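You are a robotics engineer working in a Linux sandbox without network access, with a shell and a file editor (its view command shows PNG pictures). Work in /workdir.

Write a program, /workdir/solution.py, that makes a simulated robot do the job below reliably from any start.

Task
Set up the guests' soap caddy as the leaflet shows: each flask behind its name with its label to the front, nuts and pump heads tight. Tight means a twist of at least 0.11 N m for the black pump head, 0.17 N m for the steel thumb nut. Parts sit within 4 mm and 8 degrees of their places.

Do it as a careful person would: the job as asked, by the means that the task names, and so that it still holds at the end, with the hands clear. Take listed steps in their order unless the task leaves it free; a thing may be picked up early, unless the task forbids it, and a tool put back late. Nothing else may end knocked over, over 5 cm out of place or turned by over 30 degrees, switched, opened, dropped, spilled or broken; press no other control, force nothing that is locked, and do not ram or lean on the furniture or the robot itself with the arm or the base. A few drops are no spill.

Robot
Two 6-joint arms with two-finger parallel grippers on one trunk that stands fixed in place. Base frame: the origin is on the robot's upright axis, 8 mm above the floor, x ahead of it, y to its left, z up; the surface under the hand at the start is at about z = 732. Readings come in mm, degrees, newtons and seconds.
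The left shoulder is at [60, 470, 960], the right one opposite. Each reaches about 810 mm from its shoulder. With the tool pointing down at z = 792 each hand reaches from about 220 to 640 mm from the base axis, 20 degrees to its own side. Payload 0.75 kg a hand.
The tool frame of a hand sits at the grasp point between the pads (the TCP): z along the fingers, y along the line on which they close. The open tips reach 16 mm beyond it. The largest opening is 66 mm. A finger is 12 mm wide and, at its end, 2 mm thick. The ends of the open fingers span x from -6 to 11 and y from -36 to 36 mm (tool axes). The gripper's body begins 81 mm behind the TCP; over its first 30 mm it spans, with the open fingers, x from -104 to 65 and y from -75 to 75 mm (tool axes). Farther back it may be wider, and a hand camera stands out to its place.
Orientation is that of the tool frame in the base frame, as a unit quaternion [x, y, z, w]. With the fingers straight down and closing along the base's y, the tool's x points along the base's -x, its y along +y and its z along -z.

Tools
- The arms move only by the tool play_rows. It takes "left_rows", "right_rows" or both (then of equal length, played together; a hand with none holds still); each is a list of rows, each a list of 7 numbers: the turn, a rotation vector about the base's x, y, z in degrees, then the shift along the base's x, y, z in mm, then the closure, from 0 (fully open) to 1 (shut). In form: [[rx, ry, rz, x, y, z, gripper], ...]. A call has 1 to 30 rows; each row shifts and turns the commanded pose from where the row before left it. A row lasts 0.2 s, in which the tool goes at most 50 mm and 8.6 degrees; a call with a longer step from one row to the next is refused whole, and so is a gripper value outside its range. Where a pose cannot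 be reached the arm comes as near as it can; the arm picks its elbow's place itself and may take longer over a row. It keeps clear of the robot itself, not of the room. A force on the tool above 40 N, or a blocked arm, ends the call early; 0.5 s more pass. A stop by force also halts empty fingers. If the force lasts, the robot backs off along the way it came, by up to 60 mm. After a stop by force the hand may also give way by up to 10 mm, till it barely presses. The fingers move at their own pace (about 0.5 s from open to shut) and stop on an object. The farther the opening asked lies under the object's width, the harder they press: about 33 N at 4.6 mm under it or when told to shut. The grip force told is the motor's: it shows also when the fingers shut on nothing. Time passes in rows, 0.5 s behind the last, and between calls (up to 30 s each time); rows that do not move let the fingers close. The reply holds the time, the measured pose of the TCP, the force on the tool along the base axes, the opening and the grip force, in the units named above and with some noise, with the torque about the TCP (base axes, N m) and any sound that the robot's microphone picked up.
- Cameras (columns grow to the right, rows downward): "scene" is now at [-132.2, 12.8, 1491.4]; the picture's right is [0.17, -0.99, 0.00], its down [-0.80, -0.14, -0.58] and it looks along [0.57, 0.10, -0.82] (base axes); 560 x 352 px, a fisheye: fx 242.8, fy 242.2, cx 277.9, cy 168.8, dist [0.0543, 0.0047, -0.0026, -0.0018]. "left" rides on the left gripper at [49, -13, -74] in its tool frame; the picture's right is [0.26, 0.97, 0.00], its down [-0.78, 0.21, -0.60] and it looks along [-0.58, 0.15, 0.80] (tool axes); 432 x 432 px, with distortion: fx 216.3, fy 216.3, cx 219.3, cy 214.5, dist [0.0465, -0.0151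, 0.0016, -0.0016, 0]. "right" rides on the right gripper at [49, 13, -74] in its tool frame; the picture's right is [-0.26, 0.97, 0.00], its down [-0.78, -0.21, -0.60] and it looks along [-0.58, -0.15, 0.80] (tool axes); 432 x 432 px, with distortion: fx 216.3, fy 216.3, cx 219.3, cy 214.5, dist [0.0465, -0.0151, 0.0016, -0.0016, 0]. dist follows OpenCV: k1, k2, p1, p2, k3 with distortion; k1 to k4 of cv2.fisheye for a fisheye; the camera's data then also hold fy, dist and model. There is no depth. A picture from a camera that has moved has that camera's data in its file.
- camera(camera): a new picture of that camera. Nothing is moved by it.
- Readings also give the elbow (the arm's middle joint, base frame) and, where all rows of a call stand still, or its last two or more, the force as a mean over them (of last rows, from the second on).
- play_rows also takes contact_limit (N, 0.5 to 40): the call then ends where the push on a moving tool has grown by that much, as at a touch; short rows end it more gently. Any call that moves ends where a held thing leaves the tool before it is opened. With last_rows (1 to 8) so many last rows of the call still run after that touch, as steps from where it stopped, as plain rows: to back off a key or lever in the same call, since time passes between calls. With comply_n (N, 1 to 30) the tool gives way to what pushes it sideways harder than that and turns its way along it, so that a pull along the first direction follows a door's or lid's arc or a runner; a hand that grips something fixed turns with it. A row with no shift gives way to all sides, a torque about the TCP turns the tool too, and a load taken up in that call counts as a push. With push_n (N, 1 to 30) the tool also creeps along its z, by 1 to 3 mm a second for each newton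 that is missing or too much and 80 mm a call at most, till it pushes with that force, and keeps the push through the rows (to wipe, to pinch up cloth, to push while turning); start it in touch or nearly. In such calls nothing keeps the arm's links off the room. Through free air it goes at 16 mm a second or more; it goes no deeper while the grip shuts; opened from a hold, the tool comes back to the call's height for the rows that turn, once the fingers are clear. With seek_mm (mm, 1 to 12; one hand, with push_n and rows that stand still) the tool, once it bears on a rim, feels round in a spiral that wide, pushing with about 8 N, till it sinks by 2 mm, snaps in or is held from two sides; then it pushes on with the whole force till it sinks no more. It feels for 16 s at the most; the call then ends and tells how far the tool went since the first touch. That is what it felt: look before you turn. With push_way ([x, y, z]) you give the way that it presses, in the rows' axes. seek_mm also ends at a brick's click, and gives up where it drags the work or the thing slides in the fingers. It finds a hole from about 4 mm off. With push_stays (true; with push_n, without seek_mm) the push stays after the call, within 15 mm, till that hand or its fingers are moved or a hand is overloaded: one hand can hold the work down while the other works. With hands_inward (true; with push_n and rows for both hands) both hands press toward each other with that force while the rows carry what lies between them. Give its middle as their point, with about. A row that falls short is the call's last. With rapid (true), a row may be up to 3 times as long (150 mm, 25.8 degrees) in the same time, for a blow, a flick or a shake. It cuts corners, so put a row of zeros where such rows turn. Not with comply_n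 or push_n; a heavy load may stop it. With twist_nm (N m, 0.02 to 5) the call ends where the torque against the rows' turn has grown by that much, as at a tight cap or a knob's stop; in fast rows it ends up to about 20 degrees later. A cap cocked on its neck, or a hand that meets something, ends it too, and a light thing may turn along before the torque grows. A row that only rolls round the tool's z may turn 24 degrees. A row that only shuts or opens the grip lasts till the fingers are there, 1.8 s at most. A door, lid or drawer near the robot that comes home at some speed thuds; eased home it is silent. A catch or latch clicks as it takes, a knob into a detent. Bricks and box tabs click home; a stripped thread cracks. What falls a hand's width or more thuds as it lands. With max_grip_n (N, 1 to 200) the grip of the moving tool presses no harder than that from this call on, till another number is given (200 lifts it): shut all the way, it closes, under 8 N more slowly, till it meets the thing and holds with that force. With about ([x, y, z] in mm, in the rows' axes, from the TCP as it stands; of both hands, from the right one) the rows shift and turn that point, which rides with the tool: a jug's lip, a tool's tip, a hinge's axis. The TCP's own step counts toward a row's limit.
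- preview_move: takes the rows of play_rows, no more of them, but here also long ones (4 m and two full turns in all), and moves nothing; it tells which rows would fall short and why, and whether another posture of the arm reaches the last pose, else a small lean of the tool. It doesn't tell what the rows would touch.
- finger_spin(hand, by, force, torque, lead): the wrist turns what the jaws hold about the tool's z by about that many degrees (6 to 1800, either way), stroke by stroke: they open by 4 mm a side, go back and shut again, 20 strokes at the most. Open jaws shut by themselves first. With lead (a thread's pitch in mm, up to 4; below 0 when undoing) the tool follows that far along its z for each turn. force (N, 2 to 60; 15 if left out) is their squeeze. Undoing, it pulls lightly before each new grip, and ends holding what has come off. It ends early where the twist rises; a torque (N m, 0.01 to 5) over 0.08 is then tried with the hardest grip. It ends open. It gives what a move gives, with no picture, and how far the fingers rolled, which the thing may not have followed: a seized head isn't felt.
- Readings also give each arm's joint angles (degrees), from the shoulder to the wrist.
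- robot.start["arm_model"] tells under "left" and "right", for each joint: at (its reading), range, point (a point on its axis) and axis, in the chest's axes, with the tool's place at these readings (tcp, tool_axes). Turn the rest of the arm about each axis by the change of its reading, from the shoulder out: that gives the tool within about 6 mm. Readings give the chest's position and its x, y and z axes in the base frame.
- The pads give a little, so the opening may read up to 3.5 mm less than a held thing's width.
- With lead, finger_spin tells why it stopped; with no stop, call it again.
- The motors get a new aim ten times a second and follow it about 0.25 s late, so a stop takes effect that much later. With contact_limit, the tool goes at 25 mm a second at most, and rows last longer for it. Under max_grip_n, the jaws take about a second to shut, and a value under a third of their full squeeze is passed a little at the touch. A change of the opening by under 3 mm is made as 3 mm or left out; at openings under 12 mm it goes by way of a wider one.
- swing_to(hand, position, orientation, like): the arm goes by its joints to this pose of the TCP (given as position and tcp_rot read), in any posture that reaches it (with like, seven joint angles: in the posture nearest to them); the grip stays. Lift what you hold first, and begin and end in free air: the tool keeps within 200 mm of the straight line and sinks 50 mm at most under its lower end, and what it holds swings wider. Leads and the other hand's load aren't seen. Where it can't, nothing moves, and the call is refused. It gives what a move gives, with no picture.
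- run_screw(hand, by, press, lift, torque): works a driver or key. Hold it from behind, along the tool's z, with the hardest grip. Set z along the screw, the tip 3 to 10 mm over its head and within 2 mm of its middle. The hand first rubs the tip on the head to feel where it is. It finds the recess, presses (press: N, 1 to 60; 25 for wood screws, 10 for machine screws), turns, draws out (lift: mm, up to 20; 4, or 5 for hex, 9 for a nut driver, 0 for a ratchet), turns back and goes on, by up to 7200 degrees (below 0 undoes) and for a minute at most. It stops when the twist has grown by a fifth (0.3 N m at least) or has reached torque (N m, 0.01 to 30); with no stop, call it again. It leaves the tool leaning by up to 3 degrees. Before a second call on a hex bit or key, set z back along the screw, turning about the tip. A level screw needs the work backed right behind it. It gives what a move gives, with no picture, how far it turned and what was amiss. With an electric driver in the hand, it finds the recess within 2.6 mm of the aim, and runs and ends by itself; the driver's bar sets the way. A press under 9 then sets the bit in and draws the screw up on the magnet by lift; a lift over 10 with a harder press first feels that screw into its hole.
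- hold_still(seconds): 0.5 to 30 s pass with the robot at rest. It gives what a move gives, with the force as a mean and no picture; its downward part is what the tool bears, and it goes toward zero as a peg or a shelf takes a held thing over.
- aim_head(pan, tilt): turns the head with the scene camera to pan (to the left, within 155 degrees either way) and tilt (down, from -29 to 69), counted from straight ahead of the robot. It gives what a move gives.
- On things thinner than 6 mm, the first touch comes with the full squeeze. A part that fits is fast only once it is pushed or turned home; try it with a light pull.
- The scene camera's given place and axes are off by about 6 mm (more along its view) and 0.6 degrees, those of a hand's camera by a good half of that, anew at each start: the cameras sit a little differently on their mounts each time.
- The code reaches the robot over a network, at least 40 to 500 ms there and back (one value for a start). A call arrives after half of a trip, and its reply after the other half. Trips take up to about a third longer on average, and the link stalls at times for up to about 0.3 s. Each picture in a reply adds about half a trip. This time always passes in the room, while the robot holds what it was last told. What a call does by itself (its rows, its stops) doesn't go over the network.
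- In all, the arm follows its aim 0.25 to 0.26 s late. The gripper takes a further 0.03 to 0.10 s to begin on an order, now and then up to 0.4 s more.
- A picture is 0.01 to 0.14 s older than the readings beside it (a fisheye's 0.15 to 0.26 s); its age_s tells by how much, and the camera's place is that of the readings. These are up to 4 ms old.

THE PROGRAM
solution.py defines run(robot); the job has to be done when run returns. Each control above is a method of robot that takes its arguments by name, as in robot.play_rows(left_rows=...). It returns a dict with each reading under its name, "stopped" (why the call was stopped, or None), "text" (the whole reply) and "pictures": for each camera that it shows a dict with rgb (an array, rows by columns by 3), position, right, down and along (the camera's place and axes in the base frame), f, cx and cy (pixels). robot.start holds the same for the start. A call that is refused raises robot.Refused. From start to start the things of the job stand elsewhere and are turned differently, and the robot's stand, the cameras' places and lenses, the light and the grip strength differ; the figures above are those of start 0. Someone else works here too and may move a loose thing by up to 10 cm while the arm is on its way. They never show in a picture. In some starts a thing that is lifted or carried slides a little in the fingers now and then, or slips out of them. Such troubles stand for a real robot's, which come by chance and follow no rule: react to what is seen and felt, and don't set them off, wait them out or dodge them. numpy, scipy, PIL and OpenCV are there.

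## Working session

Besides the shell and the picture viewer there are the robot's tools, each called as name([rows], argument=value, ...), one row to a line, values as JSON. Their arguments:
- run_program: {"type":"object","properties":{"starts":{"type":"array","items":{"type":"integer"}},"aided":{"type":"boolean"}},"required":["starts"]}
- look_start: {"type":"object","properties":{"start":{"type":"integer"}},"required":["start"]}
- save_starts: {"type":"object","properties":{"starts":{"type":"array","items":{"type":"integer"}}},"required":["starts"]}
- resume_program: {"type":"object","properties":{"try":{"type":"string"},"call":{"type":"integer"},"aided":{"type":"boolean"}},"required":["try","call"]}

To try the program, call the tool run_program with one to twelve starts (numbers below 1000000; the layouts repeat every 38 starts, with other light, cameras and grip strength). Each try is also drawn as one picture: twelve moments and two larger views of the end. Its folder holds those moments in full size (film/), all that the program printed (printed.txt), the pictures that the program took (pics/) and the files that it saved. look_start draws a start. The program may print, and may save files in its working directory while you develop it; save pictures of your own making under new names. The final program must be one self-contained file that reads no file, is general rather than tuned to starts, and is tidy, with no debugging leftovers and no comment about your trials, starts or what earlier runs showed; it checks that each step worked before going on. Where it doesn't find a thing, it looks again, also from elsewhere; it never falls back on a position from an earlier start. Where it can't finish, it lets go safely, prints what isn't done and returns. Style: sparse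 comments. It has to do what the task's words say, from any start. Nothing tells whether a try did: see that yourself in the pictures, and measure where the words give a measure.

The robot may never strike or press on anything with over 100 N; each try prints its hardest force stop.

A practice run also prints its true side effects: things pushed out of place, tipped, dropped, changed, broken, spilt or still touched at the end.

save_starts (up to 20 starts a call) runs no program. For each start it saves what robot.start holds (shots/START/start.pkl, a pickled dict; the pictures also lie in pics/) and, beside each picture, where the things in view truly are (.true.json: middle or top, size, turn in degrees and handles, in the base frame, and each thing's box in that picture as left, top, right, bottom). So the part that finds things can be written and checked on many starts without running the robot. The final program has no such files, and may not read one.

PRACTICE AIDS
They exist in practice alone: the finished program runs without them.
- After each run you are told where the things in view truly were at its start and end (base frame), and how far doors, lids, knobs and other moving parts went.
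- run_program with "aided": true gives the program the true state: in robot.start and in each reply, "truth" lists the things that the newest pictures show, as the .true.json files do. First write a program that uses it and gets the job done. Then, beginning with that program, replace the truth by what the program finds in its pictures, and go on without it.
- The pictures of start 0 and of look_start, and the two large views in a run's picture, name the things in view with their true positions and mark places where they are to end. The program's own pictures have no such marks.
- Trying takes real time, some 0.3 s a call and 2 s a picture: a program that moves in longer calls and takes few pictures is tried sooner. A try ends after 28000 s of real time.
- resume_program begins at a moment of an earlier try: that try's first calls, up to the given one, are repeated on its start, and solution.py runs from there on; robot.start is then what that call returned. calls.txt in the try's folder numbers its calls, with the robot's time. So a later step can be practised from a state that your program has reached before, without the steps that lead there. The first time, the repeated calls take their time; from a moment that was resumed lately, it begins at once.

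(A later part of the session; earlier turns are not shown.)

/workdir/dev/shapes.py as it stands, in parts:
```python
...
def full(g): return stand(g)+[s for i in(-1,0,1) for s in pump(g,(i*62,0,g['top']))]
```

```bash
cd /workdir && cat src/30_pictures.py && cat dev/core.py
```

```text
# ---------------------------------------------------------------- pictures and their edges

def sample(image, pixels):
    flat = np.asarray(pixels, np.float32).reshape(-1, 2)
    padded = np.resize(flat, (len(flat) // 1024 + 1, 1024, 2))
    values = cv2.remap(image, padded, None, cv2.INTER_LINEAR, borderMode=cv2.BORDER_CONSTANT)
    return values.reshape((-1,) + image.shape[2:])[:len(flat)].reshape(np.shape(pixels)[:-1] + image.shape[2:])


class Picture:
    def __init__(self, camera, data, white=None):
        self.camera, self.rgb = camera, np.asarray(data["rgb"])[..., :3].astype(np.float32)
        self.given_pose = shift(data["position"])
        axes = np.array([data["right"], data["down"], data["along"]]).T
        self.given_pose[:3, :3] = Rotation.from_matrix(axes).as_matrix()
        self.pose = self.given_pose
        self.focal, self.centre = vec(data["f"], data.get("fy", data["f"])), vec(data["cx"], data["cy"])
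        self.fisheye, self.lens = data.get("model") == "fisheye", np.array(data.get("dist", np.zeros(5)), float)
        self.white = self.table_colour() if white is None else white
        red, green, blue = np.moveaxis(self.rgb / self.white.astype(np.float32), 2, 0)
        self.tone = np.dstack([cv2.GaussianBlur((red + green + blue) / 3, (0, 0), 0.6),
                               cv2.GaussianBlur(blue - red, (0, 0), 1.0),
                               cv2.GaussianBlur(green - (red + blue) / 2, (0, 0), 1.0)])
        self.slopes = [cv2.Scharr(self.tone, cv2.CV_32F, *order) / 32 for order in ((1, 0), (0, 1))]
        self.grain = 0.004 + 2 * float(np.median(np.abs(self.slopes[0][..., 0])))
        self.free = np.zeros(self.rgb.shape[:2], np.float32)
        self.free[3:-3, 3:-3] = 1

    def table_colour(self):
        """The table is the bluest of the large, light and even areas."""
        small = cv2.resize(self.rgb, None, fx=0.25, fy=0.25, interpolation=cv2.INTER_AREA)
        light = small.mean(2)
        even = cv2.morphologyEx(light, cv2.MORPH_GRADIENT, np.ones((3, 3))) < 0.15 * light
        colours = small[even & (light > 45) & (small[..., 0] > 0.5 * small[..., 1]) & (small.max(2) < 252)]
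        if len(colours) < 20:
            return vec(130, 145, 155)
        blueness = colours[:, 2] / colours[:, 0]
        return np.median(colours[blueness >= 0.92 * np.percentile(blueness, 95)], axis=0)

    def to_pixels(self, local):
        if self.fisheye:
            off = norm(local[..., :2], axis=-1) + 1e-9
            angle = np.arctan2(off, local[..., 2])
            bent = local[..., :2] * (angle * np.polyval(np.r_[self.lens[::-1], 1], angle ** 2) / off)[..., None]
        else:
            flat = np.clip(local[..., :2] / np.maximum(local[..., 2:], 1.0), -1.35, 1.35)
            x, y = flat[..., 0], flat[..., 1]
            k1, k2, p1, p2, k3 = self.lens
            r2 = x * x + y * y
            gain = 1 + r2 * (k1 + r2 * (k2 + r2 * k3)) + 2 * (p1 * y + p2 * x)
            bent = np.stack([x * gain + p2 * r2, y * gain + p1 * r2], axis=-1)
        return bent * self.focal + self.centre

    def project(self, points):
        return self.to_pixels(apply(inverse(self.pose), points))

    def rays(self, pixels):
        flat = ((np.asarray(pixels, float) - self.centre) / self.focal).reshape(-1, 1, 2)
        undo = cv2.fisheye.undistortPoints if self.fisheye else cv2.undistortPoints
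        flat = undo(flat, np.eye(3), self.lens).reshape(-1, 2)
        return unit(np.c_[flat, np.ones(len(flat))]) @ self.pose[:3, :3].T

    def shows(self, points):
        return sample(self.free, self.project(points)) > 0.99


class Outline:
    """Points on the edges that some of the bodies should show in a picture."""

    def __init__(self, picture, bodies, wanted, spacing=3.0, masked=True):
        eye = picture.pose[:3, 3]
        pixel = 1 / picture.focal[0]
        pieces = [np.zeros((0, 2, 3))]
        for number in wanted:
            solids, pose = bodies[number]
            local_eye = apply(inverse(pose), eye)
            pieces.append(apply(pose, np.concatenate([s.edges(local_eye) for s in solids if s.drawn])))
        ends = np.concatenate(pieces)
        owner = np.repeat(np.array(wanted, int), [len(piece) for piece in pieces[1:]])
        lengths = norm(unit(ends[:, 0] - eye) - unit(ends[:, 1] - eye), axis=1) / pixel
        marks = np.arange(spacing / 2, lengths.sum() - 1e-6, spacing)
        edge = np.searchsorted(np.cumsum(lengths), marks)
        share = (np.cumsum(lengths)[edge] - marks) / lengths[edge]
        points = ends[edge, 1] + share[:, None] * (ends[edge, 0] - ends[edge, 1])
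        keep = picture.shows(points) if masked else unit(points - eye) @ picture.pose[:3, 2] > 0.45
        points, edge = points[keep], edge[keep]
        rays, distance = unit(points - eye), norm(points - eye, axis=1)
        across = unit(np.cross(rays, ends[edge, 1] - ends[edge, 0]))
        probes = np.concatenate([unit(rays + k * pixel * across) for k in (0, -1, 1)])
        depth, finish, _ = (k.reshape(3, -1) for k in cast(bodies, eye, probes))
        before, after = TONES[finish[1]], TONES[finish[2]]
        brighter = (after[:, 0] > before[:, 1]) * 1.0 - (before[:, 0] > after[:, 1])
        hue = after[:, 2:] - before[:, 2:]
        plain = (finish[1] == finish[2]) & (finish[1] != FINISHES.index("steel"))
        keep = (depth[0] > distance - 1.5) & ~plain
        self.picture, self.points, self.owner = picture, points[keep], owner[edge[keep]]
        self.signed = np.c_[brighter, 1.5 * unit(hue)][keep]
        self.unsigned = (brighter[keep] == 0) * 0.8
        self.weight = np.where(finish[1] == finish[2], 0.4, 1.0)[keep]
        self.pixels = picture.project(self.points)
        self.motion = np.stack([picture.project(self.points + 0.01 * k) - self.pixels for k in np.eye(3)], axis=2) * 100
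        along = unit(np.einsum("nij,nj->ni", self.motion, (ends[edge, 1] - ends[edge, 0])[keep]))
        self.normals = np.c_[-along[:, 1], along[:, 0]]
        pull = np.einsum("ni,nij->nj", self.normals, self.motion)
        self.by_twist = np.c_[np.cross(self.points, pull), pull]

    def response(self, pixels):
        """How well the picture shows each point's edge at pixels[..., point, :]."""
        dx, dy = (sample(slope, pixels) for slope in self.picture.slopes)
        nx, ny = self.normals[:, :1].astype(np.float32), self.normals[:, 1:].astype(np.float32)
        across, along = dx * nx + dy * ny, dy * nx - dx * ny
        signed = self.signed.astype(np.float32)
        strength = np.einsum("...nc,nc->...n", across, signed) + self.unsigned * np.abs(across[..., 0])
        askew = np.abs(np.einsum("...nc,nc->...n", along, signed)) + self.unsigned * np.abs(along[..., 0])
        return strength, askew

    def candidates(self, reach):
        """Offsets along the normals of up to four edges near each point, and their credibility."""
        steps = np.arange(-reach - 0.5, reach + 0.6, 0.5)
        strength, askew = (k.T for k in self.response(self.pixels + steps[:, None, None] * self.normals))
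        left, middle, right = strength[:, :-2], strength[:, 1:-1], strength[:, 2:]
        clear = np.maximum(middle - askew[:, 1:-1] - self.picture.grain, 0) * ((middle >= left) & (middle > right))
        offsets = steps[1:-1] + np.clip(0.25 * (right - left) / np.maximum(2 * middle - left - right, 1e-9), -0.3, 0.3)
        credit = clear / (clear + self.picture.grain + 0.15 * clear.max(1, keepdims=True))
        best = np.argsort(-credit, axis=1)[:, :4]
        return np.take_along_axis(offsets, best, 1), np.take_along_axis(credit, best, 1)

    def search(self, spread, rng):
        """The best match among the moves spread @ z; spread[point] holds twists, z is standard normal."""
        levers = np.cross(np.eye(3), self.points[:, None]).transpose(0, 2, 1)
        moves = np.concatenate([self.motion @ levers, self.motion], axis=2) @ spread
        _, sizes, ways = np.linalg.svd(moves.reshape(-1, moves.shape[2]) / np.sqrt(len(moves)), full_matrices=False)
        ways, sizes = ways[sizes > 0.7], sizes[sizes > 0.7]
        if len(sizes) == 0 or sizes[0] < 1.5:
            return np.zeros(spread.shape[2])
        cell = 1.5 if sizes[0] > 8 else 1.0
        half = int(min(3 * sizes[0] + 3, 60) / cell)
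        grid = np.stack(np.mgrid[-half:half + 1, -half:half + 1], axis=-1) * cell
        strength, askew = self.response((self.pixels + grid[:, :, None]).astype(np.float32))
        clear = np.maximum(strength - 1.5 * askew - self.picture.grain, 0)
        table = (clear / (clear + 0.03) * self.weight).astype(np.float32)
        moves = (moves @ ways.T / cell).astype(np.float32)
        tries = np.r_[np.zeros((1, len(sizes))), rng.normal(size=(int(min(30 * sizes[0] ** 2, 6000)), len(sizes))) * 1.2]
        for slack, kept in ((3, 60), (1, 30), (0, 15), (0, 1)):
            slack = min(slack, int(sizes[0] / 3))
            loose = cv2.dilate(table, np.ones((2 * slack + 1,) * 2)).reshape(table.shape)
            i, j = (np.clip(np.rint(tries @ moves[:, k].T).astype(int) + half, 0, 2 * half) for k in (0, 1))
            score = loose[i, j, np.arange(len(moves))].mean(1) - 0.002 * np.sum(tries ** 2, axis=1)
            best = tries[np.argsort(-score)[:kept]]
            jitter = np.minimum((slack + 0.7) * cell / sizes, 1) / np.sqrt(len(sizes)) * 1.3
            tries = np.r_[best, np.repeat(best, 30, axis=0) + rng.normal(size=(30 * len(best), len(sizes))) * jitter]
        return best[0] @ ways
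import glob,sys
sys.path.insert(0,'/workdir/dev')
import pickle,time,json
from lib0 import loadshots,scatter
for _f in sorted(glob.glob('/workdir/src/*.py')):
    exec(compile(open(_f).read(),_f,'exec'))
np.set_printoptions(suppress=True,linewidth=200,precision=2)
cv2.setNumThreads(1)
def rundir(k): return sorted(glob.glob(f'/workdir/runs/{k}*'))[-1]
def draw(pic,o=None,sc=3,roi=None,gam=0.6,good=None,flip=True,text='',size=None):
    im=(255*(pic.rgb[...,::-1]/255.)**gam).astype(np.uint8)
    im=im.copy(); m=(pic.free<.5); im[m,0]=np.minimum(im[m,0].astype(int)+40,255)
    H,W=im.shape[:2]
    if roi is None: x0,y0,x1,y1=0,0,W,H
    else:
        lo,hi=(o.pixels.min(0),o.pixels.max(0)) if roi is True and len(o.pixels) else ((0,0),(W,H)) if roi is True else (roi.min(0),roi.max(0))
        c=(np.array(lo)+hi)/2; asp=size[0]/size[1]; w=min(max(hi[0]-lo[0]+16,(hi[1]-lo[1]+16)*asp),W,H*asp); h=w/asp
        x0=int(np.clip(c[0]-w/2,0,W-w)); y0=int(np.clip(c[1]-h/2,0,H-h)); x1=x0+int(w); y1=y0+int(h); sc=size[0]/(x1-x0)
    im=cv2.resize(im[y0:y1,x0:x1],None,fx=sc,fy=sc,interpolation=cv2.INTER_CUBIC)
    if o is not None:
        for i,p in enumerate(o.pixels):
            q=((p-[x0,y0]+.5)*sc-.5)
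            cv2.circle(im,(int(q[0]*8),int(q[1]*8)),8 if sc>1.6 else 4,(0,255,0) if good is None or good[i]>.3 else (0,0,255),-1,cv2.LINE_AA,3)
    if flip and not pic.fisheye: im=im[::-1,::-1].copy()
    if size is not None: im=cv2.resize(im,size)
    for i,t in enumerate(text.split('\n')):
        cv2.putText(im,t,(3,14+15*i),0,.45,(0,0,0),3); cv2.putText(im,t,(3,14+15*i),0,.45,(0,255,255),1)
    return im
def montage(ims,nc,fn='/workdir/pics/m.png'):
    ims=list(ims)
    while len(ims)%nc: ims.append(ims[0]*0)
    cv2.imwrite(fn,np.vstack([np.hstack(ims[i:i+nc]) for i in range(0,len(ims),nc)]))
def soft(offs,cred,pred,sig):
    w=cred*np.exp(-.5*((offs-pred[:,None])/sig)**2); W=w.sum(1)
    return (w*offs).sum(1)/(W+1e-9),W/(W+.15)
def coarse(pic,bodies,wanted,R=30):
    """shift the camera so that the outline matches best"""
    o=Outline(pic,bodies,wanted,4)
    g=np.stack(np.meshgrid(np.arange(-R,R+1,1.5),np.arange(-R,R+1,1.5)),-1).reshape(-1,1,2)
    s,a=o.response(o.pixels+g); s=np.maximum(s-a-pic.grain,0); s=(s/(s+.03)*o.weight).mean(1)
    d=g[s.argmax(),0]
    c=o.pixels.mean(0); r0,r1=pic.rays([c,c+d])
    pic.pose=nudged(pic.pose,np.r_[np.cross(r1,r0)/RAD,0,0,0])
def fitcam(pic,bodies,wanted,prior=(3,3,3,10,10,10),sched=((8,(4,3,2)),(5,(2,1.5,1)),(3,(1,.7,.7)))):
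    P=np.diag(1/np.array(prior,float)**2)
    for reach,sigs in sched:
        o=Outline(pic,bodies,wanted); offs,cred=o.candidates(reach)
        J=-o.by_twist@twists(pic.pose[:3,3]); x=np.zeros(6); x0=step_between(pic.given_pose,pic.pose)
        for sig in np.repeat(sigs,2):
            d,w=soft(offs,cred,J@x,sig); w=w*o.weight/sig**2
            H=J.T@(J*w[:,None])+P; x=np.linalg.solve(H,J.T@(w*d)-P@x0)
        pic.pose=nudged(pic.pose,x)
    o=Outline(pic,bodies,wanted); offs,cred=o.candidates(2)
    d,w=soft(offs,cred,np.zeros(len(offs)),.7)
    pic.H=H-P
    return o,w,d
def fitshape(pics,make,g,free,pose,iters=6,prior=(3,3,3,10,10,10),others=(),sig=.8):
    """make(g)->solids with a fixed order of points; refine the sizes in free"""
    for it in range(iters):
        sol=make(g); V=np.concatenate([k.points for s in sol for k in (s,*s.holes)])
        dV=[]
        for k in free:
            g2=dict(g); g2[k]+=.01; dV.append((np.concatenate([k.points for s in make(g2) for k in (s,*s.holes)])-V)*100)
        dV=np.array(dV); E=np.concatenate([k.ends for s in sol for k in (s,*s.holes)])
        from scipy.spatial import cKDTree
        EI=cKDTree(V).query(E)[1]
        Hs=np.eye(len(free))*.3; bs=np.zeros(len(free)); out=[]
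        for n,pic in enumerate(pics):
            T=pose[n] if isinstance(pose,list) else pose
            bodies=[(sol,T),*others]
            o,w,d=fitcam(pic,bodies,[0],prior,((3,(1.5,1)),(2,(.8,))))
            out.append((o,w))
            d,w=soft(*o.candidates(3),np.zeros(len(w)),sig if it>2 else 1.5); w=w*o.weight
            X=apply(inverse(T),o.points); ab=E[:,1]-E[:,0]
            t=np.clip(((X[:,None]-E[:,0])*ab).sum(2)/(ab**2).sum(1),0,1); e=norm(E[:,0]+t[...,None]*ab-X[:,None],axis=2).argmin(1); t=t[np.arange(len(e)),e][:,None]
            dX=(dV[:,EI[e,0]]*(1-t)+dV[:,EI[e,1]]*t)@T[:3,:3].T
            G=(dX*o.by_twist[:,3:]).sum(2).T; J=-o.by_twist@twists(pic.pose[:3,3])
            P=np.diag(1/np.array(prior,float)**2); x0=step_between(pic.given_pose,pic.pose)
            Hc=J.T@(J*w[:,None])+P; C=G.T@(J*w[:,None])
            Hs+=G.T@(G*w[:,None])-C@np.linalg.solve(Hc,C.T); bs+=G.T@(w*d)-C@np.linalg.solve(Hc,J.T@(w*d)-P@x0)
        dx=np.linalg.solve(Hs,bs)
        for k,v in zip(free,dx): g[k]+=float(np.clip(v,-1.5,1.5))
    print({k:(round(g[k],2),round(float(s),2)) for k,s in zip(free,np.sqrt(np.diag(np.linalg.inv(Hs))))})
    return out
def darkmask(S,h):
    m=np.max([s['pic']['rgb'].mean(2) for s in S if s['hand']==h],axis=0)
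    m=np.percentile([s['pic']['rgb'].mean(2) for s in S if s['hand']==h],75,axis=0)<65
    m=cv2.morphologyEx(m.astype(np.uint8),cv2.MORPH_OPEN,np.ones((3,3)))
    return 1-cv2.dilate(m,np.ones((9,9))).astype(np.float32)
RNG=np.random.default_rng(0)
def coarse(pic,bodies,wanted,prior=(2.5,2.5,2.5,8,8,8)):
    o=Outline(pic,bodies,wanted,6)
    o=Outline(pic,bodies,wanted,max(3,6*len(o.points)/130))
    if len(o.points)<10: return
    L=np.diag(prior); z=o.search(np.broadcast_to(-twists(pic.pose[:3,3])@L,(len(o.points),6,6)),RNG)
    pic.pose=nudged(pic.pose,L@z)
MOUNT0={'left':shift(48.3,-12.55,-74.45)@turn(-31.2,-23.98,72.4),'right':shift(49.5,13.3,-73.35)@turn(-25.72,-33.3,100.8)}
def finger_pts(w):
    sec=lambda x0,x1,y0,y1,z:[(x,y,z) for x in(x0,x1) for y in(y0,y1)]
    s1=sec(-26,16.5,6,24.8,-40.1); a=np.linspace(-np.pi/2,np.pi/4,6)
    V=[np.array(sec(-4.8,4.8,.4,.6,16)+s1),np.array(s1+[(-31.6,y,-56.9) for y in(7.8,26.3)]+[(13+10.3*np.cos(t),y,-49.3+10.3*np.sin(t)) for t in a for y in(7.8,26.2)]),box((-21.7,15),(7.8,26.3),(-72,-56.9))]
    return [(v+[3.8,w/2,0.3])*[1,sg,1] for sg in(-1,1) for v in V]
def mask(pic,w,mount=None,grow=17):
    m=np.zeros(pic.free.shape,np.uint8)
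    for v in finger_pts(w):
        loc=apply(inverse(MOUNT0[pic.camera] if mount is None else mount),v); uv=loc[:,:2]/loc[:,2:]*pic.focal*1.015+pic.centre
        cv2.fillConvexPoly(m,cv2.convexHull(uv.round().astype(np.int32)),1)
    pic.free*=1-cv2.dilate(m,np.ones((grow,grow)))
def truths(S):
    T={}
    for s in S:
        for t in s['truth'] or []: T[(t['name'],tuple(t['centre']))]=t
    return list(T.values())
def tpose(t): return shift(*t['centre'][:2],t['foot_top_z'][0])@spin(t['yaw'])
def mountfit(S,h):
    D=[]
    for s in [s for s in S if s['hand']==h][:6]:
        p=Picture(h,s['pic']); p.given_pose=p.pose=MOUNT0[h]
        B=[([Solid(v,drawn=i%3==0) for i,v in enumerate(finger_pts(s['r'][h+'_grip_width']))],np.eye(4))]
        coarse(p,B,[0],(.1,.1,.1,3.5,3.5,4.5)); fitcam(p,B,[0],(.3,.3,.3,4,4,4)); D.append(step_between(p.given_pose,p.pose))
    return nudged(MOUNT0[h],np.median(D,axis=0)) if D else None
def getpics(run):
    S=loadshots(rundir(run)+'/shots.pkl'); M={h:mountfit(S,h) for h in HANDS}; P=[]
    for s in S:
        if s['hand']=='scene': continue
        p=Picture(s['hand'],s['pic']); p.mount=M[p.camera]; p.read=p.pose@inverse(MOUNT0[p.camera]); p.given_pose=p.pose=p.read@p.mount
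        mask(p,s['r'][p.camera+'_grip_width'],p.mount,9); p.tag=s['tag']; p.truth=s['truth']; p.run=run; P.append(p)
    return P,truths(S)
```

```bash
cd /workdir && cat dev/lib0.py && cat dev/shapes.py && cat solution.py && cat dev/g_all.py dev/mont.py dev/zoom.py
```

```text
import numpy as np, pickle, time
from scipy.spatial.transform import Rotation as Rot
np.set_printoptions(suppress=True,linewidth=200,precision=2)
DOWN=np.diag([-1.,1,-1])
def Rz(a): return Rot.from_euler('z',a,degrees=True).as_matrix()
def Ry(a): return Rot.from_euler('y',a,degrees=True).as_matrix()
def Rx(a): return Rot.from_euler('x',a,degrees=True).as_matrix()
def rv(R): return Rot.from_matrix(R).as_rotvec(degrees=True)
def Rv(v): return Rot.from_rotvec(v,degrees=True).as_matrix()
def A(*x): return np.array(x,float)
SH={'left':A(60,470,960),'right':A(60,-470,960)}
CAM={'left':A(49,-13,-74),'right':A(49,13,-74)}
def ik(h,p,R):
    sg=1 if h=='right' else -1
    w=p-R[:,2]*199.7-SH[h]; d=np.linalg.norm(w)
    if d>603: return None
    az=np.degrees(np.arctan2(w[1],w[0])); el=np.degrees(np.arctan2(np.hypot(w[0],w[1]),w[2]))
    a=np.degrees(np.arccos((305.9**2+d*d-300**2)/(2*305.9*d))); b=np.degrees(np.arccos((300**2+d*d-305.9**2)/(600*d)))
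    q2=el-a-11.3; q4=el+b-q2
    M=(Rz(az)@Ry(q2+q4)).T@R
    q5,q6,q7=Rot.from_matrix(M).as_euler('ZYZ',degrees=True)
    return A(sg*az,q2,0,q4,sg*q5,q6,sg*q7)
def okq(q): return q is not None and -104<q[1]<70 and q[5]<125 and abs(q[6])<173 and abs(q[4])<173
class Bot:
    def __init__(s,robot):
        s.robot=robot; s.r=robot.start; s.g={'left':0,'right':0}; s.shots=[]; s.truth={}; s.note(robot.start)
    def note(s,r):
        if 'left_position' in r: s.r=r
        if 'truth' in r:
            T=r['truth']
            s.lasttruth=T
    def pose(s,h): return np.array(s.r[h+'_position']),Rot.from_quat(s.r[h+'_tcp_rot']).as_matrix()
    def call(s,name,**k):
        r=getattr(s.robot,name)(**k); s.note(r); return r
    def rows(s,h,rows,**k):
        return s.call('play_rows',**{h+'_rows':[[float(x) for x in r] for r in rows]},**k)
    def rel(s,h,d,w=(0,0,0),step=30,**k):
        d=np.array(d,float); w=np.array(w,float)
        n=int(max(np.linalg.norm(d)/step,np.linalg.norm(w)/8))+1
        rows=[[*(w/n),*(d/n),s.g[h]]]*n
        for i in range(0,n,30):
            r=s.rows(h,rows[i:i+30],**k)
            if r['stopped']: print('STOP',r['stopped']); break
        return r
    def move(s,h,p,R,it=1,**k):
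        for i in range(it):
            p0,R0=s.pose(h)
            r=s.rel(h,np.array(p)-p0,rv(R@R0.T),**k)
        return r
    def grip(s,h,g,**k):
        s.g[h]=g
        return s.rows(h,[[0]*6+[g]]*2,**k)
    def st(s,h,tag=''):
        r=s.r; p,R=s.pose(h)
        print(tag,'t',r['time'],h,p,rv(R@DOWN.T),'F',r[h+'_wrist_force'],'T',r[h+'_torque'],'w',r[h+'_grip_width'],r[h+'_grip_force'],r['stopped'],extra(r))
    def snap(s,h,tag=''):
        r=s.call('camera',camera=h)
        s.shots.append(dict(tag=tag,hand=h,pic=r['pictures'][h],r={k:v for k,v in s.r.items() if k not in('pictures',)},truth=r.get('truth')))
        pickle.dump(s.shots[-1],open('shots.pkl','ab'))
        return s.shots[-1]
    def viewpose(s,h,target,dist,yaw,tilt):
        R=Rz(yaw)@Ry(-tilt)@DOWN
        d=A(-0.3,0.08 if h=='left' else -0.08,0.95)
        return np.array(target)-R@(d*dist+CAM[h]),R
    def view(s,h,target,dist,yaw,tilt,tag='',zmin=0):
        p,R=s.viewpose(h,target,dist,yaw,tilt)
        if not okq(ik(h,p,R)) or p[2]<zmin: print('skip',tag,p,ik(h,p,R)); return
        s.move(h,p,R); return s.snap(h,tag)
STD=('time','left_','right_','chest','head pan','left joints','right joints')
def extra(r): return [l for l in r['text'].split('\n') if not l.startswith(STD)]
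def loadshots(path):
    out=[]
    with open(path,'rb') as f:
        while True:
            try: out.append(pickle.load(f))
            except EOFError: return out
def fk(h,q,jac=False):
    sg=1 if h=='right' else -1
    R1=Rz(sg*q[0]); R2=R1@Ry(q[1]+11.3); e=SH[h]+R2[:,2]*305.9
    R3=R1@Ry(q[1]+q[3]); w=e+R3[:,2]*300
    R4=R3@Rz(sg*q[4]); R5=R4@Ry(q[5]); R=R5@Rz(sg*q[6]); p=w+R[:,2]*199.7
    if not jac: return p,R
    ax=[sg*A(0,0,1),R1[:,1],R1[:,1],sg*R3[:,2],R4[:,1],sg*R[:,2]]; o=[SH[h],SH[h],e,w,w,w]
    return np.array([np.r_[np.cross(a,p-b),a] for a,b in zip(ax,o)]).T
def scatter(panels,fn,nc=3,W=420,H=300):
    import cv2
    ims=[]
    for title,series in panels:
        im=np.full((H,W,3),255,np.uint8); X=np.concatenate([s[0] for s in series]); Y=np.concatenate([s[1] for s in series])
        x0,x1,y0,y1=X.min(),X.max()+1e-9,Y.min(),Y.max()+1e-9
        f=lambda x,y:(int(10+(x-x0)/(x1-x0)*(W-20)),int(H-10-(y-y0)/(y1-y0)*(H-40)))
        cv2.line(im,f(x0,0),f(x1,0),(200,200,200)); cv2.line(im,f(0,y0),f(0,y1),(200,200,200))
        for s,c in zip(series,[(255,0,0),(0,0,255),(0,150,0),(0,150,200),(200,0,200),(0,0,0)]*3):
            for x,y in zip(s[0],s[1]): cv2.circle(im,f(x,y),2,c,-1)
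        cv2.putText(im,f'{title} x[{x0:.2f},{x1:.2f}] y[{y0:.2f},{y1:.2f}]',(3,14),0,.45,(0,0,0),1); cv2.rectangle(im,(0,0),(W-1,H-1),(0,0,0)); ims.append(im)
    while len(ims)%nc: ims.append(ims[0]*0)
    cv2.imwrite(fn,np.vstack([np.hstack(ims[i:i+nc]) for i in range(0,len(ims),nc)]))
from core import *
def caddy(g):
    G=type('G',(),g); s=[Solid(box(G.bx,G.by,(G.z0,G.zb)))]
    s.append(Solid(box(G.rox,(G.ry0,G.ry1),(G.zb,G.zr)),holes=[Solid(box(G.rix,(G.riy0,G.riy1),(G.zb,G.zr)))]))
    for i,c in zip((-1,0,1),('teal','pink','orange')):
        o=vec(i*62,G.py,0)
        s.append(Solid(box(G.ho,G.ho,(G.zb,G.zp))+o,holes=[Solid(box(G.hi,G.hi,(G.zb,G.zp))+o)]))
        s.append(Solid(box(G.tx,(-G.ho-.3,-G.ho),(G.t0,G.t1))+o,c))
    for i in(-1,1):
        s.append(Solid(lathe([(G.rp,G.zb),(G.rp,G.zpost-1),(G.rp-1,G.zpost)],i*G.px,G.ppy),'steel'))
        s.append(Solid(lathe([(G.rs,G.zpost),(G.rs,G.zs-1),(G.rs-1,G.zs)],i*G.px,G.ppy),'steel'))
    return s
GC=dict(bx=126,by=55,z0=0,zb=6,rox=90,ry0=-53.5,ry1=-7.5,zr=12,rix=87,riy0=-50.5,riy1=-11,py=25,ho=26.5,hi=24.5,zp=42,tx=23,t0=34,t1=39,rp=6.3,zpost=130,px=112,ppy=25,rs=3,zs=146)
def plate(g):
    G=type('G',(),g)
    return [Solid(box(G.x,G.y,(G.z0,6)),'steel',[Solid(lathe([(r,G.z0),(r,6)],x)) for x,r in[(-G.sp,G.r),(0,G.r),(G.sp,G.r),(-112,G.rs),(112,G.rs)]])]
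GP=dict(x=124,y=21,z0=0,sp=62,r=14,rs=4.5)
def dish(g):
    G=type('G',(),g)
    return [Solid(rounded(G.x-G.c,G.y-G.c,[(G.c-G.b,0),(G.c,G.zm),(G.c,14)]),'steel',[Solid(rounded(G.x-G.c,G.y-G.c,[(G.c-G.w2,G.zf),(G.c-G.w,14)]))])]
GD=dict(x=85,y=18,c=4,b=1,zm=3,w=1.5,w2=2,zf=2)
def flask(g,c='teal'):
    G=type('G',(),g); h=G.x-G.c
    body=np.r_[rounded(h,h,[(G.c-2,0),(G.c,3),(G.c,G.z1),(G.c-G.i2,G.z2)]),rounded(G.h3,G.h3,[(4,G.z3)])]
    return [Solid(body,c),Solid(lathe([(G.rn,G.z3),(G.rn,142)]),c,[Solid(lathe([(G.ri,G.z3),(G.ri,142)]))]),Solid(lathe([(G.ri,140),(G.ri,141.9)])[:,:],'black',drawn=False),Solid(box(G.lx,(-G.x-.2,-G.x),(G.l0,G.l1)),'label')]
GF=dict(x=22.5,c=6,z1=114,i2=1.5,z2=119,h3=13,z3=122,rn=12,ri=9,lx=16,l0=45,l1=100)
def nut(g):
    G=type('G',(),g)
    return [Solid(lathe([(G.r,G.z0),(G.r,14.5),(G.rt,15.5)]),'steel'),Solid(lathe([(G.rb,0),(G.rb,G.z0)]),'steel',drawn=False)]
GN=dict(r=12,z0=4,rt=11.5,rb=7)
def pump(g,o=(0,0,0)):
    G=type('G',(),g)
    return [Solid(lathe([(G.r,0),(G.r,G.z1),(G.r2,G.z2),(G.r3,G.z3)])+o),Solid(lathe([(G.rs,G.z3),(G.rs,G.h0)])+o),Solid(lathe([(G.rh,G.h0),(G.rh,G.h1-1.5),(G.rh-1.5,G.h1)])+o),
        Solid(np.r_[box(G.nw,(-5,-4),(G.n0,G.n1)),box(G.nw,(G.ny,G.ny+.1),(G.n2,G.n3))]+o),Solid(np.r_[box(G.nw,(G.ny,G.ny+.1),(G.n2,G.n3)),box(G.nw2,(G.ey,G.ey+.1),(G.ez,G.ez+.1)),box(G.nw2,(G.fy,G.fy+.1),(G.fz,G.fz+.1))]+o),Solid(lathe([(G.rt,G.zt),(G.rt,0)],sides=10)+o,'grey')]
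GU=dict(r=16,z1=16,r2=13,z2=20,r3=7,z3=23,rs=5,h0=36,rh=10,h1=48,nw=3,n0=40,n1=46,ny=-24,n2=39,n3=45,nw2=2.5,ey=-30,ez=40,fy=-27,fz=36,rt=2,zt=-98)
def stand(g):
    G=type('G',(),g)
    return [Solid(box(G.bx,G.by,(0,G.zb)),'grey'),Solid(box(G.tx,G.ty,(G.tz,G.top)),'grey')]+[Solid(box((sg*G.l0,sg*G.l1),G.ly,(G.zb,G.tz)),'grey') for sg in(-1,1)]
GS=dict(bx=95,by=40,zb=5,tx=95,ty=18,tz=108,top=114,l0=89,l1=95,ly=18)
def full(g): return stand(g)+[s for i in(-1,0,1) for s in pump(g,(i*62,0,g['top']))]
import sys; sys.path.insert(0,'/workdir/dev')
from lib0 import *
def run(robot):
    b=Bot(robot); rng=np.random.default_rng(int(robot.start['left_position'][0]*10))
    T={t['name']:t for t in robot.start['truth']}
    c=np.array(T['black bottle caddy']['centre'])-[30,0,40]
    park={'left':A(260,500,1080),'right':A(260,-480,1080)}
    for h in park: b.move(h,park[h],DOWN)
    b.call('aim_head',pan=0,tilt=50); b.snap('scene')
    for h in park:
        sg=1 if h=='left' else -1
        n=0
        while n<14:
            p=A(rng.uniform(200,520),sg*rng.uniform(-120,380),rng.uniform(950,1080))
            if p[0]>430 and p[2]<1040 and p[1]>-150: continue
            d=c-p; yaw=np.degrees(np.arctan2(d[1],d[0]))+rng.uniform(-100,100)
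            R=Rv([*rng.uniform(-25,25,2),0])@Rz(yaw)@DOWN
            l=R.T@(c-p)-CAM[h]; dist=np.linalg.norm(l); l/=dist
            if l@A(-.25,.07*sg,.965)<.975 or dist>400: continue
            p0,R0=b.pose(h); w=rv(R@R0.T)
            Q=[ik(h,p0+(p-p0)*t,Rv(w*t)@R0) for t in np.linspace(0,1,30)]
            if not all(okq(q) for q in Q) or np.abs(np.diff(Q,axis=0)).max()>30: continue
            b.move(h,p,R); b.call('hold_still',seconds=.5); b.snap(h,'v'); n+=1
            if n%7==0:
                for d,w in[((20,20*sg,0),(0,0,0)),((-20,-20*sg,0),(0,0,0)),((0,0,0),(4,4,6)),((0,0,0),(-4,-4,-6))]:
                    b.rel(h,d,w); b.rel(h,-np.array(d),-np.array(w)); b.call('hold_still',seconds=.5); b.snap(h,'b')
        p0,R0=b.pose(h); q=ik(h,p0,R0); q1=ik(h,park[h],DOWN)
        b.rel(h,[0,0,40])
        for t in(.33,.66,1):
            p,R=fk(h,q+(q1-q)*t); p[2]=1080; p[0]=min(p[0],400); b.move(h,p,R)
from shapes import *
out={}
ALL=[];TS=[]
for run in['008_start9','008_start33','008_start17','008_start13']:
    P,T=getpics(run); B=[]
    for t in T:
        n=t['name']
        if 'bottle' in n: B.insert(0,(caddy(GC),tpose(t)))
        if 'flask' in n: B.append((flask(GF,n.split()[0]),tpose(t)))
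        if 'lock' in n: B.append((plate(GP),tpose(t)))
    for p in P:
        coarse(p,B,range(len(B))); o,w,d=fitcam(p,B,range(len(B)))
        print(run,p.camera,p.tag,step_between(p.read,p.pose@inverse(p.mount)),len(w),w.mean().round(2))
        p.B=B; p.T=T
    out[run]=[(p.camera,p.tag,p.read,p.mount,p.pose,p.H) for p in P]
    ALL+=[p for p in P if p.tag=='v'][::2]
pickle.dump(out,open('poses.pkl','wb'))
out=fitshape(ALL,caddy,GC,[k for k in GC if k!='zs'],[p.B[0][1] for p in ALL],5)
import sys,cv2,numpy as np,glob
sys.path.insert(0,'/workdir/dev')
from lib0 import *
run=sorted(glob.glob(f'/workdir/runs/{sys.argv[1]}*'))[-1]
S=loadshots(run+'/shots.pkl')
idx=eval(sys.argv[2]) if len(sys.argv)>2 else range(len(S))
sc=float(sys.argv[3]) if len(sys.argv)>3 else 1
nc=int(sys.argv[4]) if len(sys.argv)>4 else 4
gam=float(sys.argv[5]) if len(sys.argv)>5 else 0.7
top=int(sys.argv[6]) if len(sys.argv)>6 else 0
ims=[]
for i in idx:
    if i>=len(S): break
    im=S[i]['pic']['rgb'][::-1,::-1,::-1][top:]
    if S[i]['hand']=='scene': im=cv2.resize(S[i]['pic']['rgb'][:,104:456,::-1],(432,432))[:432-top]
    im=(255*(im/255.)**gam).astype(np.uint8)
    im=cv2.resize(im,None,fx=sc,fy=sc,interpolation=cv2.INTER_CUBIC)
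    cv2.putText(im,f"{i} {S[i]['tag']}",(3,14),0,.5,(0,255,255),1); ims.append(im)
while len(ims)%nc: ims.append(ims[0]*0)
cv2.imwrite('/workdir/pics/m.png',np.vstack([np.hstack(ims[i:i+nc]) for i in range(0,len(ims),nc)]))
print(len(S))
import sys,cv2,numpy as np,glob
sys.path.insert(0,'/workdir/dev')
from lib0 import *
def crop(rgb,x0,y0,w,h,sc,gam=0.55,grid=20):
    im=rgb[::-1,::-1,::-1][y0:y0+h,x0:x0+w]
    im=(255*(im/255.)**gam).astype(np.uint8)
    im=cv2.resize(im,None,fx=sc,fy=sc,interpolation=cv2.INTER_CUBIC)
    for x in range(-(-x0//grid)*grid,x0+w,grid):
        X=int((x-x0+.5)*sc); cv2.putText(im,str(x),(X-10,10),0,.35,(0,0,255),1)
        for y in range(-(-y0//grid)*grid,y0+h,grid):
            Y=int((y-y0+.5)*sc); cv2.circle(im,(X,Y),1,(0,0,255),-1); cv2.putText(im,str(y),(0,Y+4),0,.35,(0,0,255),1)
    return im
if __name__=='__main__':
    run=sorted(glob.glob(f'/workdir/runs/{sys.argv[1]}*'))[-1]
    S=loadshots(run+'/shots.pkl')
    w,h,sc,nc=eval(sys.argv[3])
    ims=[crop(S[i]['pic']['rgb'],x,y,w,h,sc) for i,x,y in eval(sys.argv[2])]
    while len(ims)%nc: ims.append(ims[0]*0)
    cv2.imwrite('/workdir/pics/m.png',np.vstack([np.hstack(ims[i:i+nc]) for i in range(0,len(ims),nc)]))
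```

View /workdir/start0/pics/000_scene.png

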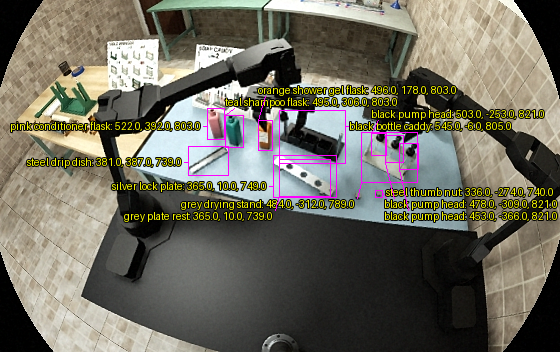

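```bash
cd /workdir/dev && timeout 100 python mont.py 005 "[0,3,6,9,13,15,16,18,20,22,24,26,28,30,32,33]" 1 4 0.7 0; cat tab.py; timeout 100 python tab.py | head -60
```

```text
34
import json,pickle,numpy as np
for s in range(40):
    T={}
    for c in ['scene','left','right']:
        for t in json.load(open(f'shots/{s}/pics/000_{c}.true.json'))['things']:
            T[(t['name'],tuple(t['centre']))]=t
    d=pickle.load(open(f'shots/{s}/start.pkl','rb'))
    print('---',s,d['left_position'],d['right_position'],d['head pan, tilt'],d['chest position'])
    print('; '.join(f"{t['name'].replace('black ','').replace('steel ','').replace('grey ','').replace(' flask','')} {[int(x) for x in t['centre']]} {int(t['yaw'])}" for k,t in sorted(T.items())))Traceback (most recent call last):
  File "/workdir/dev/tab.py", line 5, in <module>
    for t in json.load(open(f'shots/{s}/pics/000_{c}.true.json'))['things']:
                       ~~~~^^^^^^^^^^^^^^^^^^^^^^^^^^^^^^^^^^^^^
FileNotFoundError: [Errno 2] No such file or directory: 'shots/0/pics/000_scene.true.json'
```

View /workdir/pics/m.png

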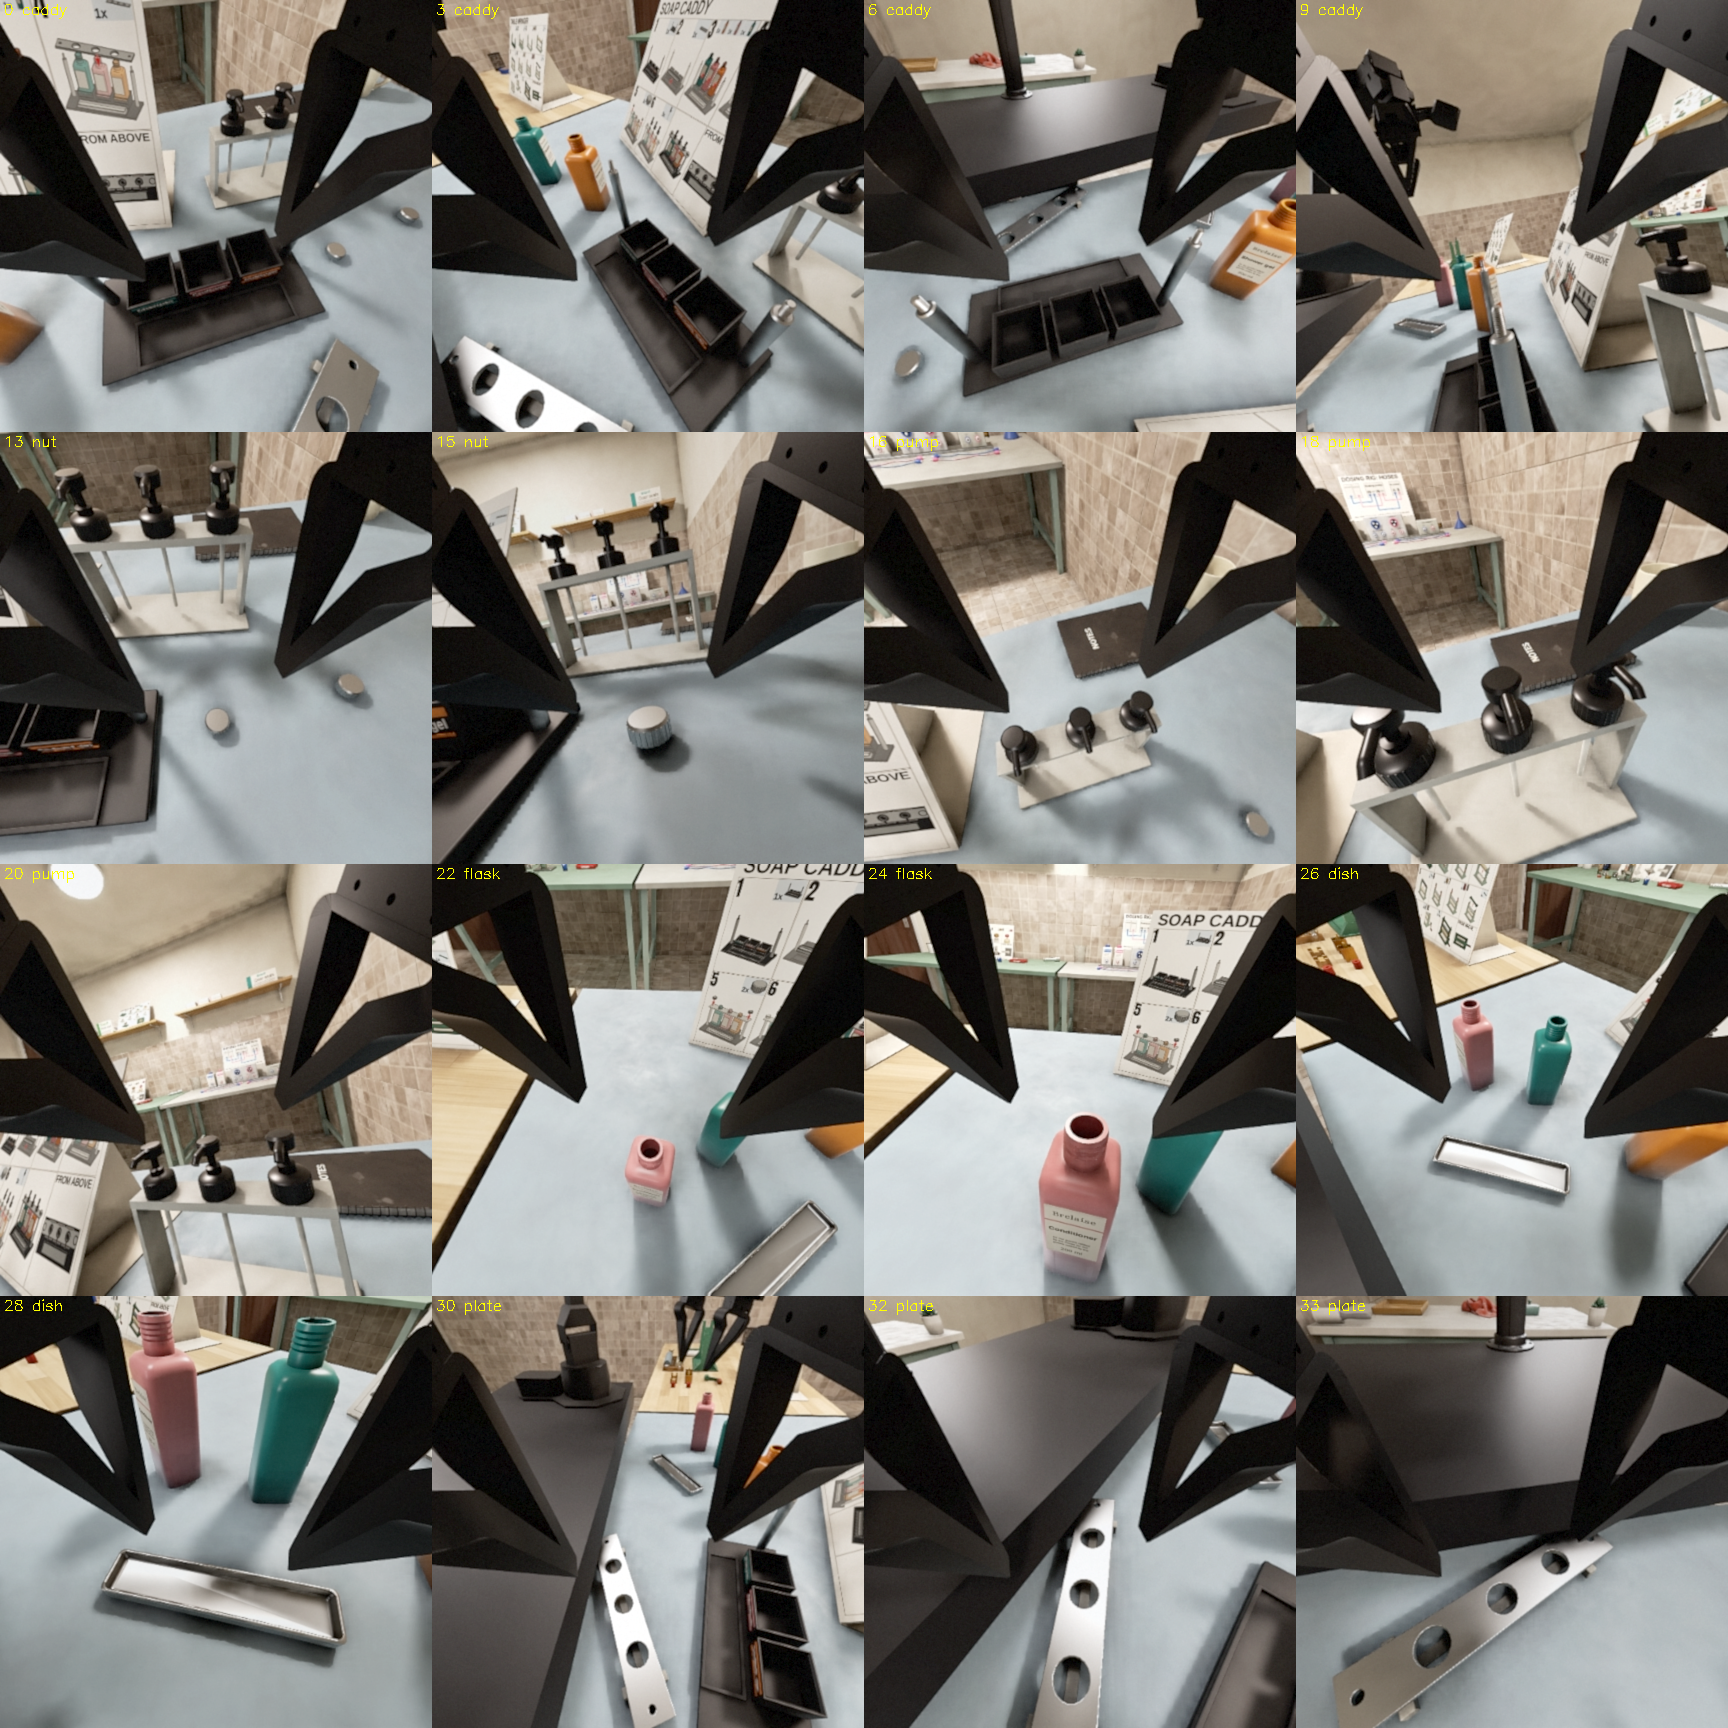

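```bash
cd /workdir && cat > dev/lay.py <<'E'
import json,pickle,numpy as np,cv2
def layout(s):
    T={}
    for c in ['scene','left','right']:
        for t in json.load(open(f'/workdir/shots/{s}/pics/000_{c}.true.json'))['things']:
            T[(t['name'],tuple(t['centre']))]=t
    return list(T.values())
if __name__=='__main__':
    print(layout(0)[0]); print(set(t['name'] for s in range(38) for t in layout(s)))
    ims=[]
    k=.25
    f=lambda x,y:(int((600-y)*k),int((800-x)*k))
    for s in range(38):
        im=np.full((200,300,3),255,np.uint8)
        for sg in(-1,1): cv2.circle(im,f(60,470*sg),int(592*k),(200,200,200))
        cv2.line(im,f(145,600),f(145,-600),(100,100,100))
        for t in layout(s):
            n=t['name']; c=t['centre']; a=np.radians(t['yaw']); R=np.array([[np.cos(a),-np.sin(a)],[np.sin(a),np.cos(a)]])
            P=np.array([[-1,-1],[1,-1],[1,1],[-1,1]])*np.array(t['size'][:2])/2@R.T+c[:2]
            col=(160,160,0) if 'teal' in n else (200,100,255) if 'pink' in n else (0,140,255) if 'orange' in n else (0,0,0) if 'black' in n else (255,0,0) if 'steel' in n else (0,160,0)
            cv2.polylines(im,[np.array([f(*p) for p in P])],True,col)
            if 'flask' in n or 'bottle' in n: cv2.line(im,f(*P[0]),f(*P[1]),(0,0,255),1)
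            if 'bottle' in n:
                for x in(-112,-62,0,62,112): cv2.circle(im,f(*(R@[x,25]+c[:2])),2,(0,0,0),-1)
        cv2.putText(im,str(s),(3,14),0,.5,(0,0,255)); cv2.rectangle(im,(0,0),(299,199),(0,0,0)); ims.append(im)
    ims+=[ims[0]*0]*4
    cv2.imwrite('/workdir/pics/lay.png',np.vstack([np.hstack(ims[i:i+6]) for i in range(0,42,6)]))
E
timeout 100 python dev/lay.py
```

```text
{'name': 'black bottle caddy', 'centre': [545.0, -6.0, 805.0], 'size': [252.0, 110.0, 146.0], 'yaw': 71.0, 'tilt': 0, 'foot_top_z': [732.0, 878.0], 'box': [290, 143, 334, 207]}
{'red rubber buffer', 'grey plate rest', 'black pump head', 'steel drip dish', 'black bottle caddy', 'soap caddy leaflet', 'silver lock plate', 'pink conditioner flask', 'notebook', 'orange shower gel flask', 'grey drying stand', 'steel thumb nut', 'teal shampoo flask'}
```

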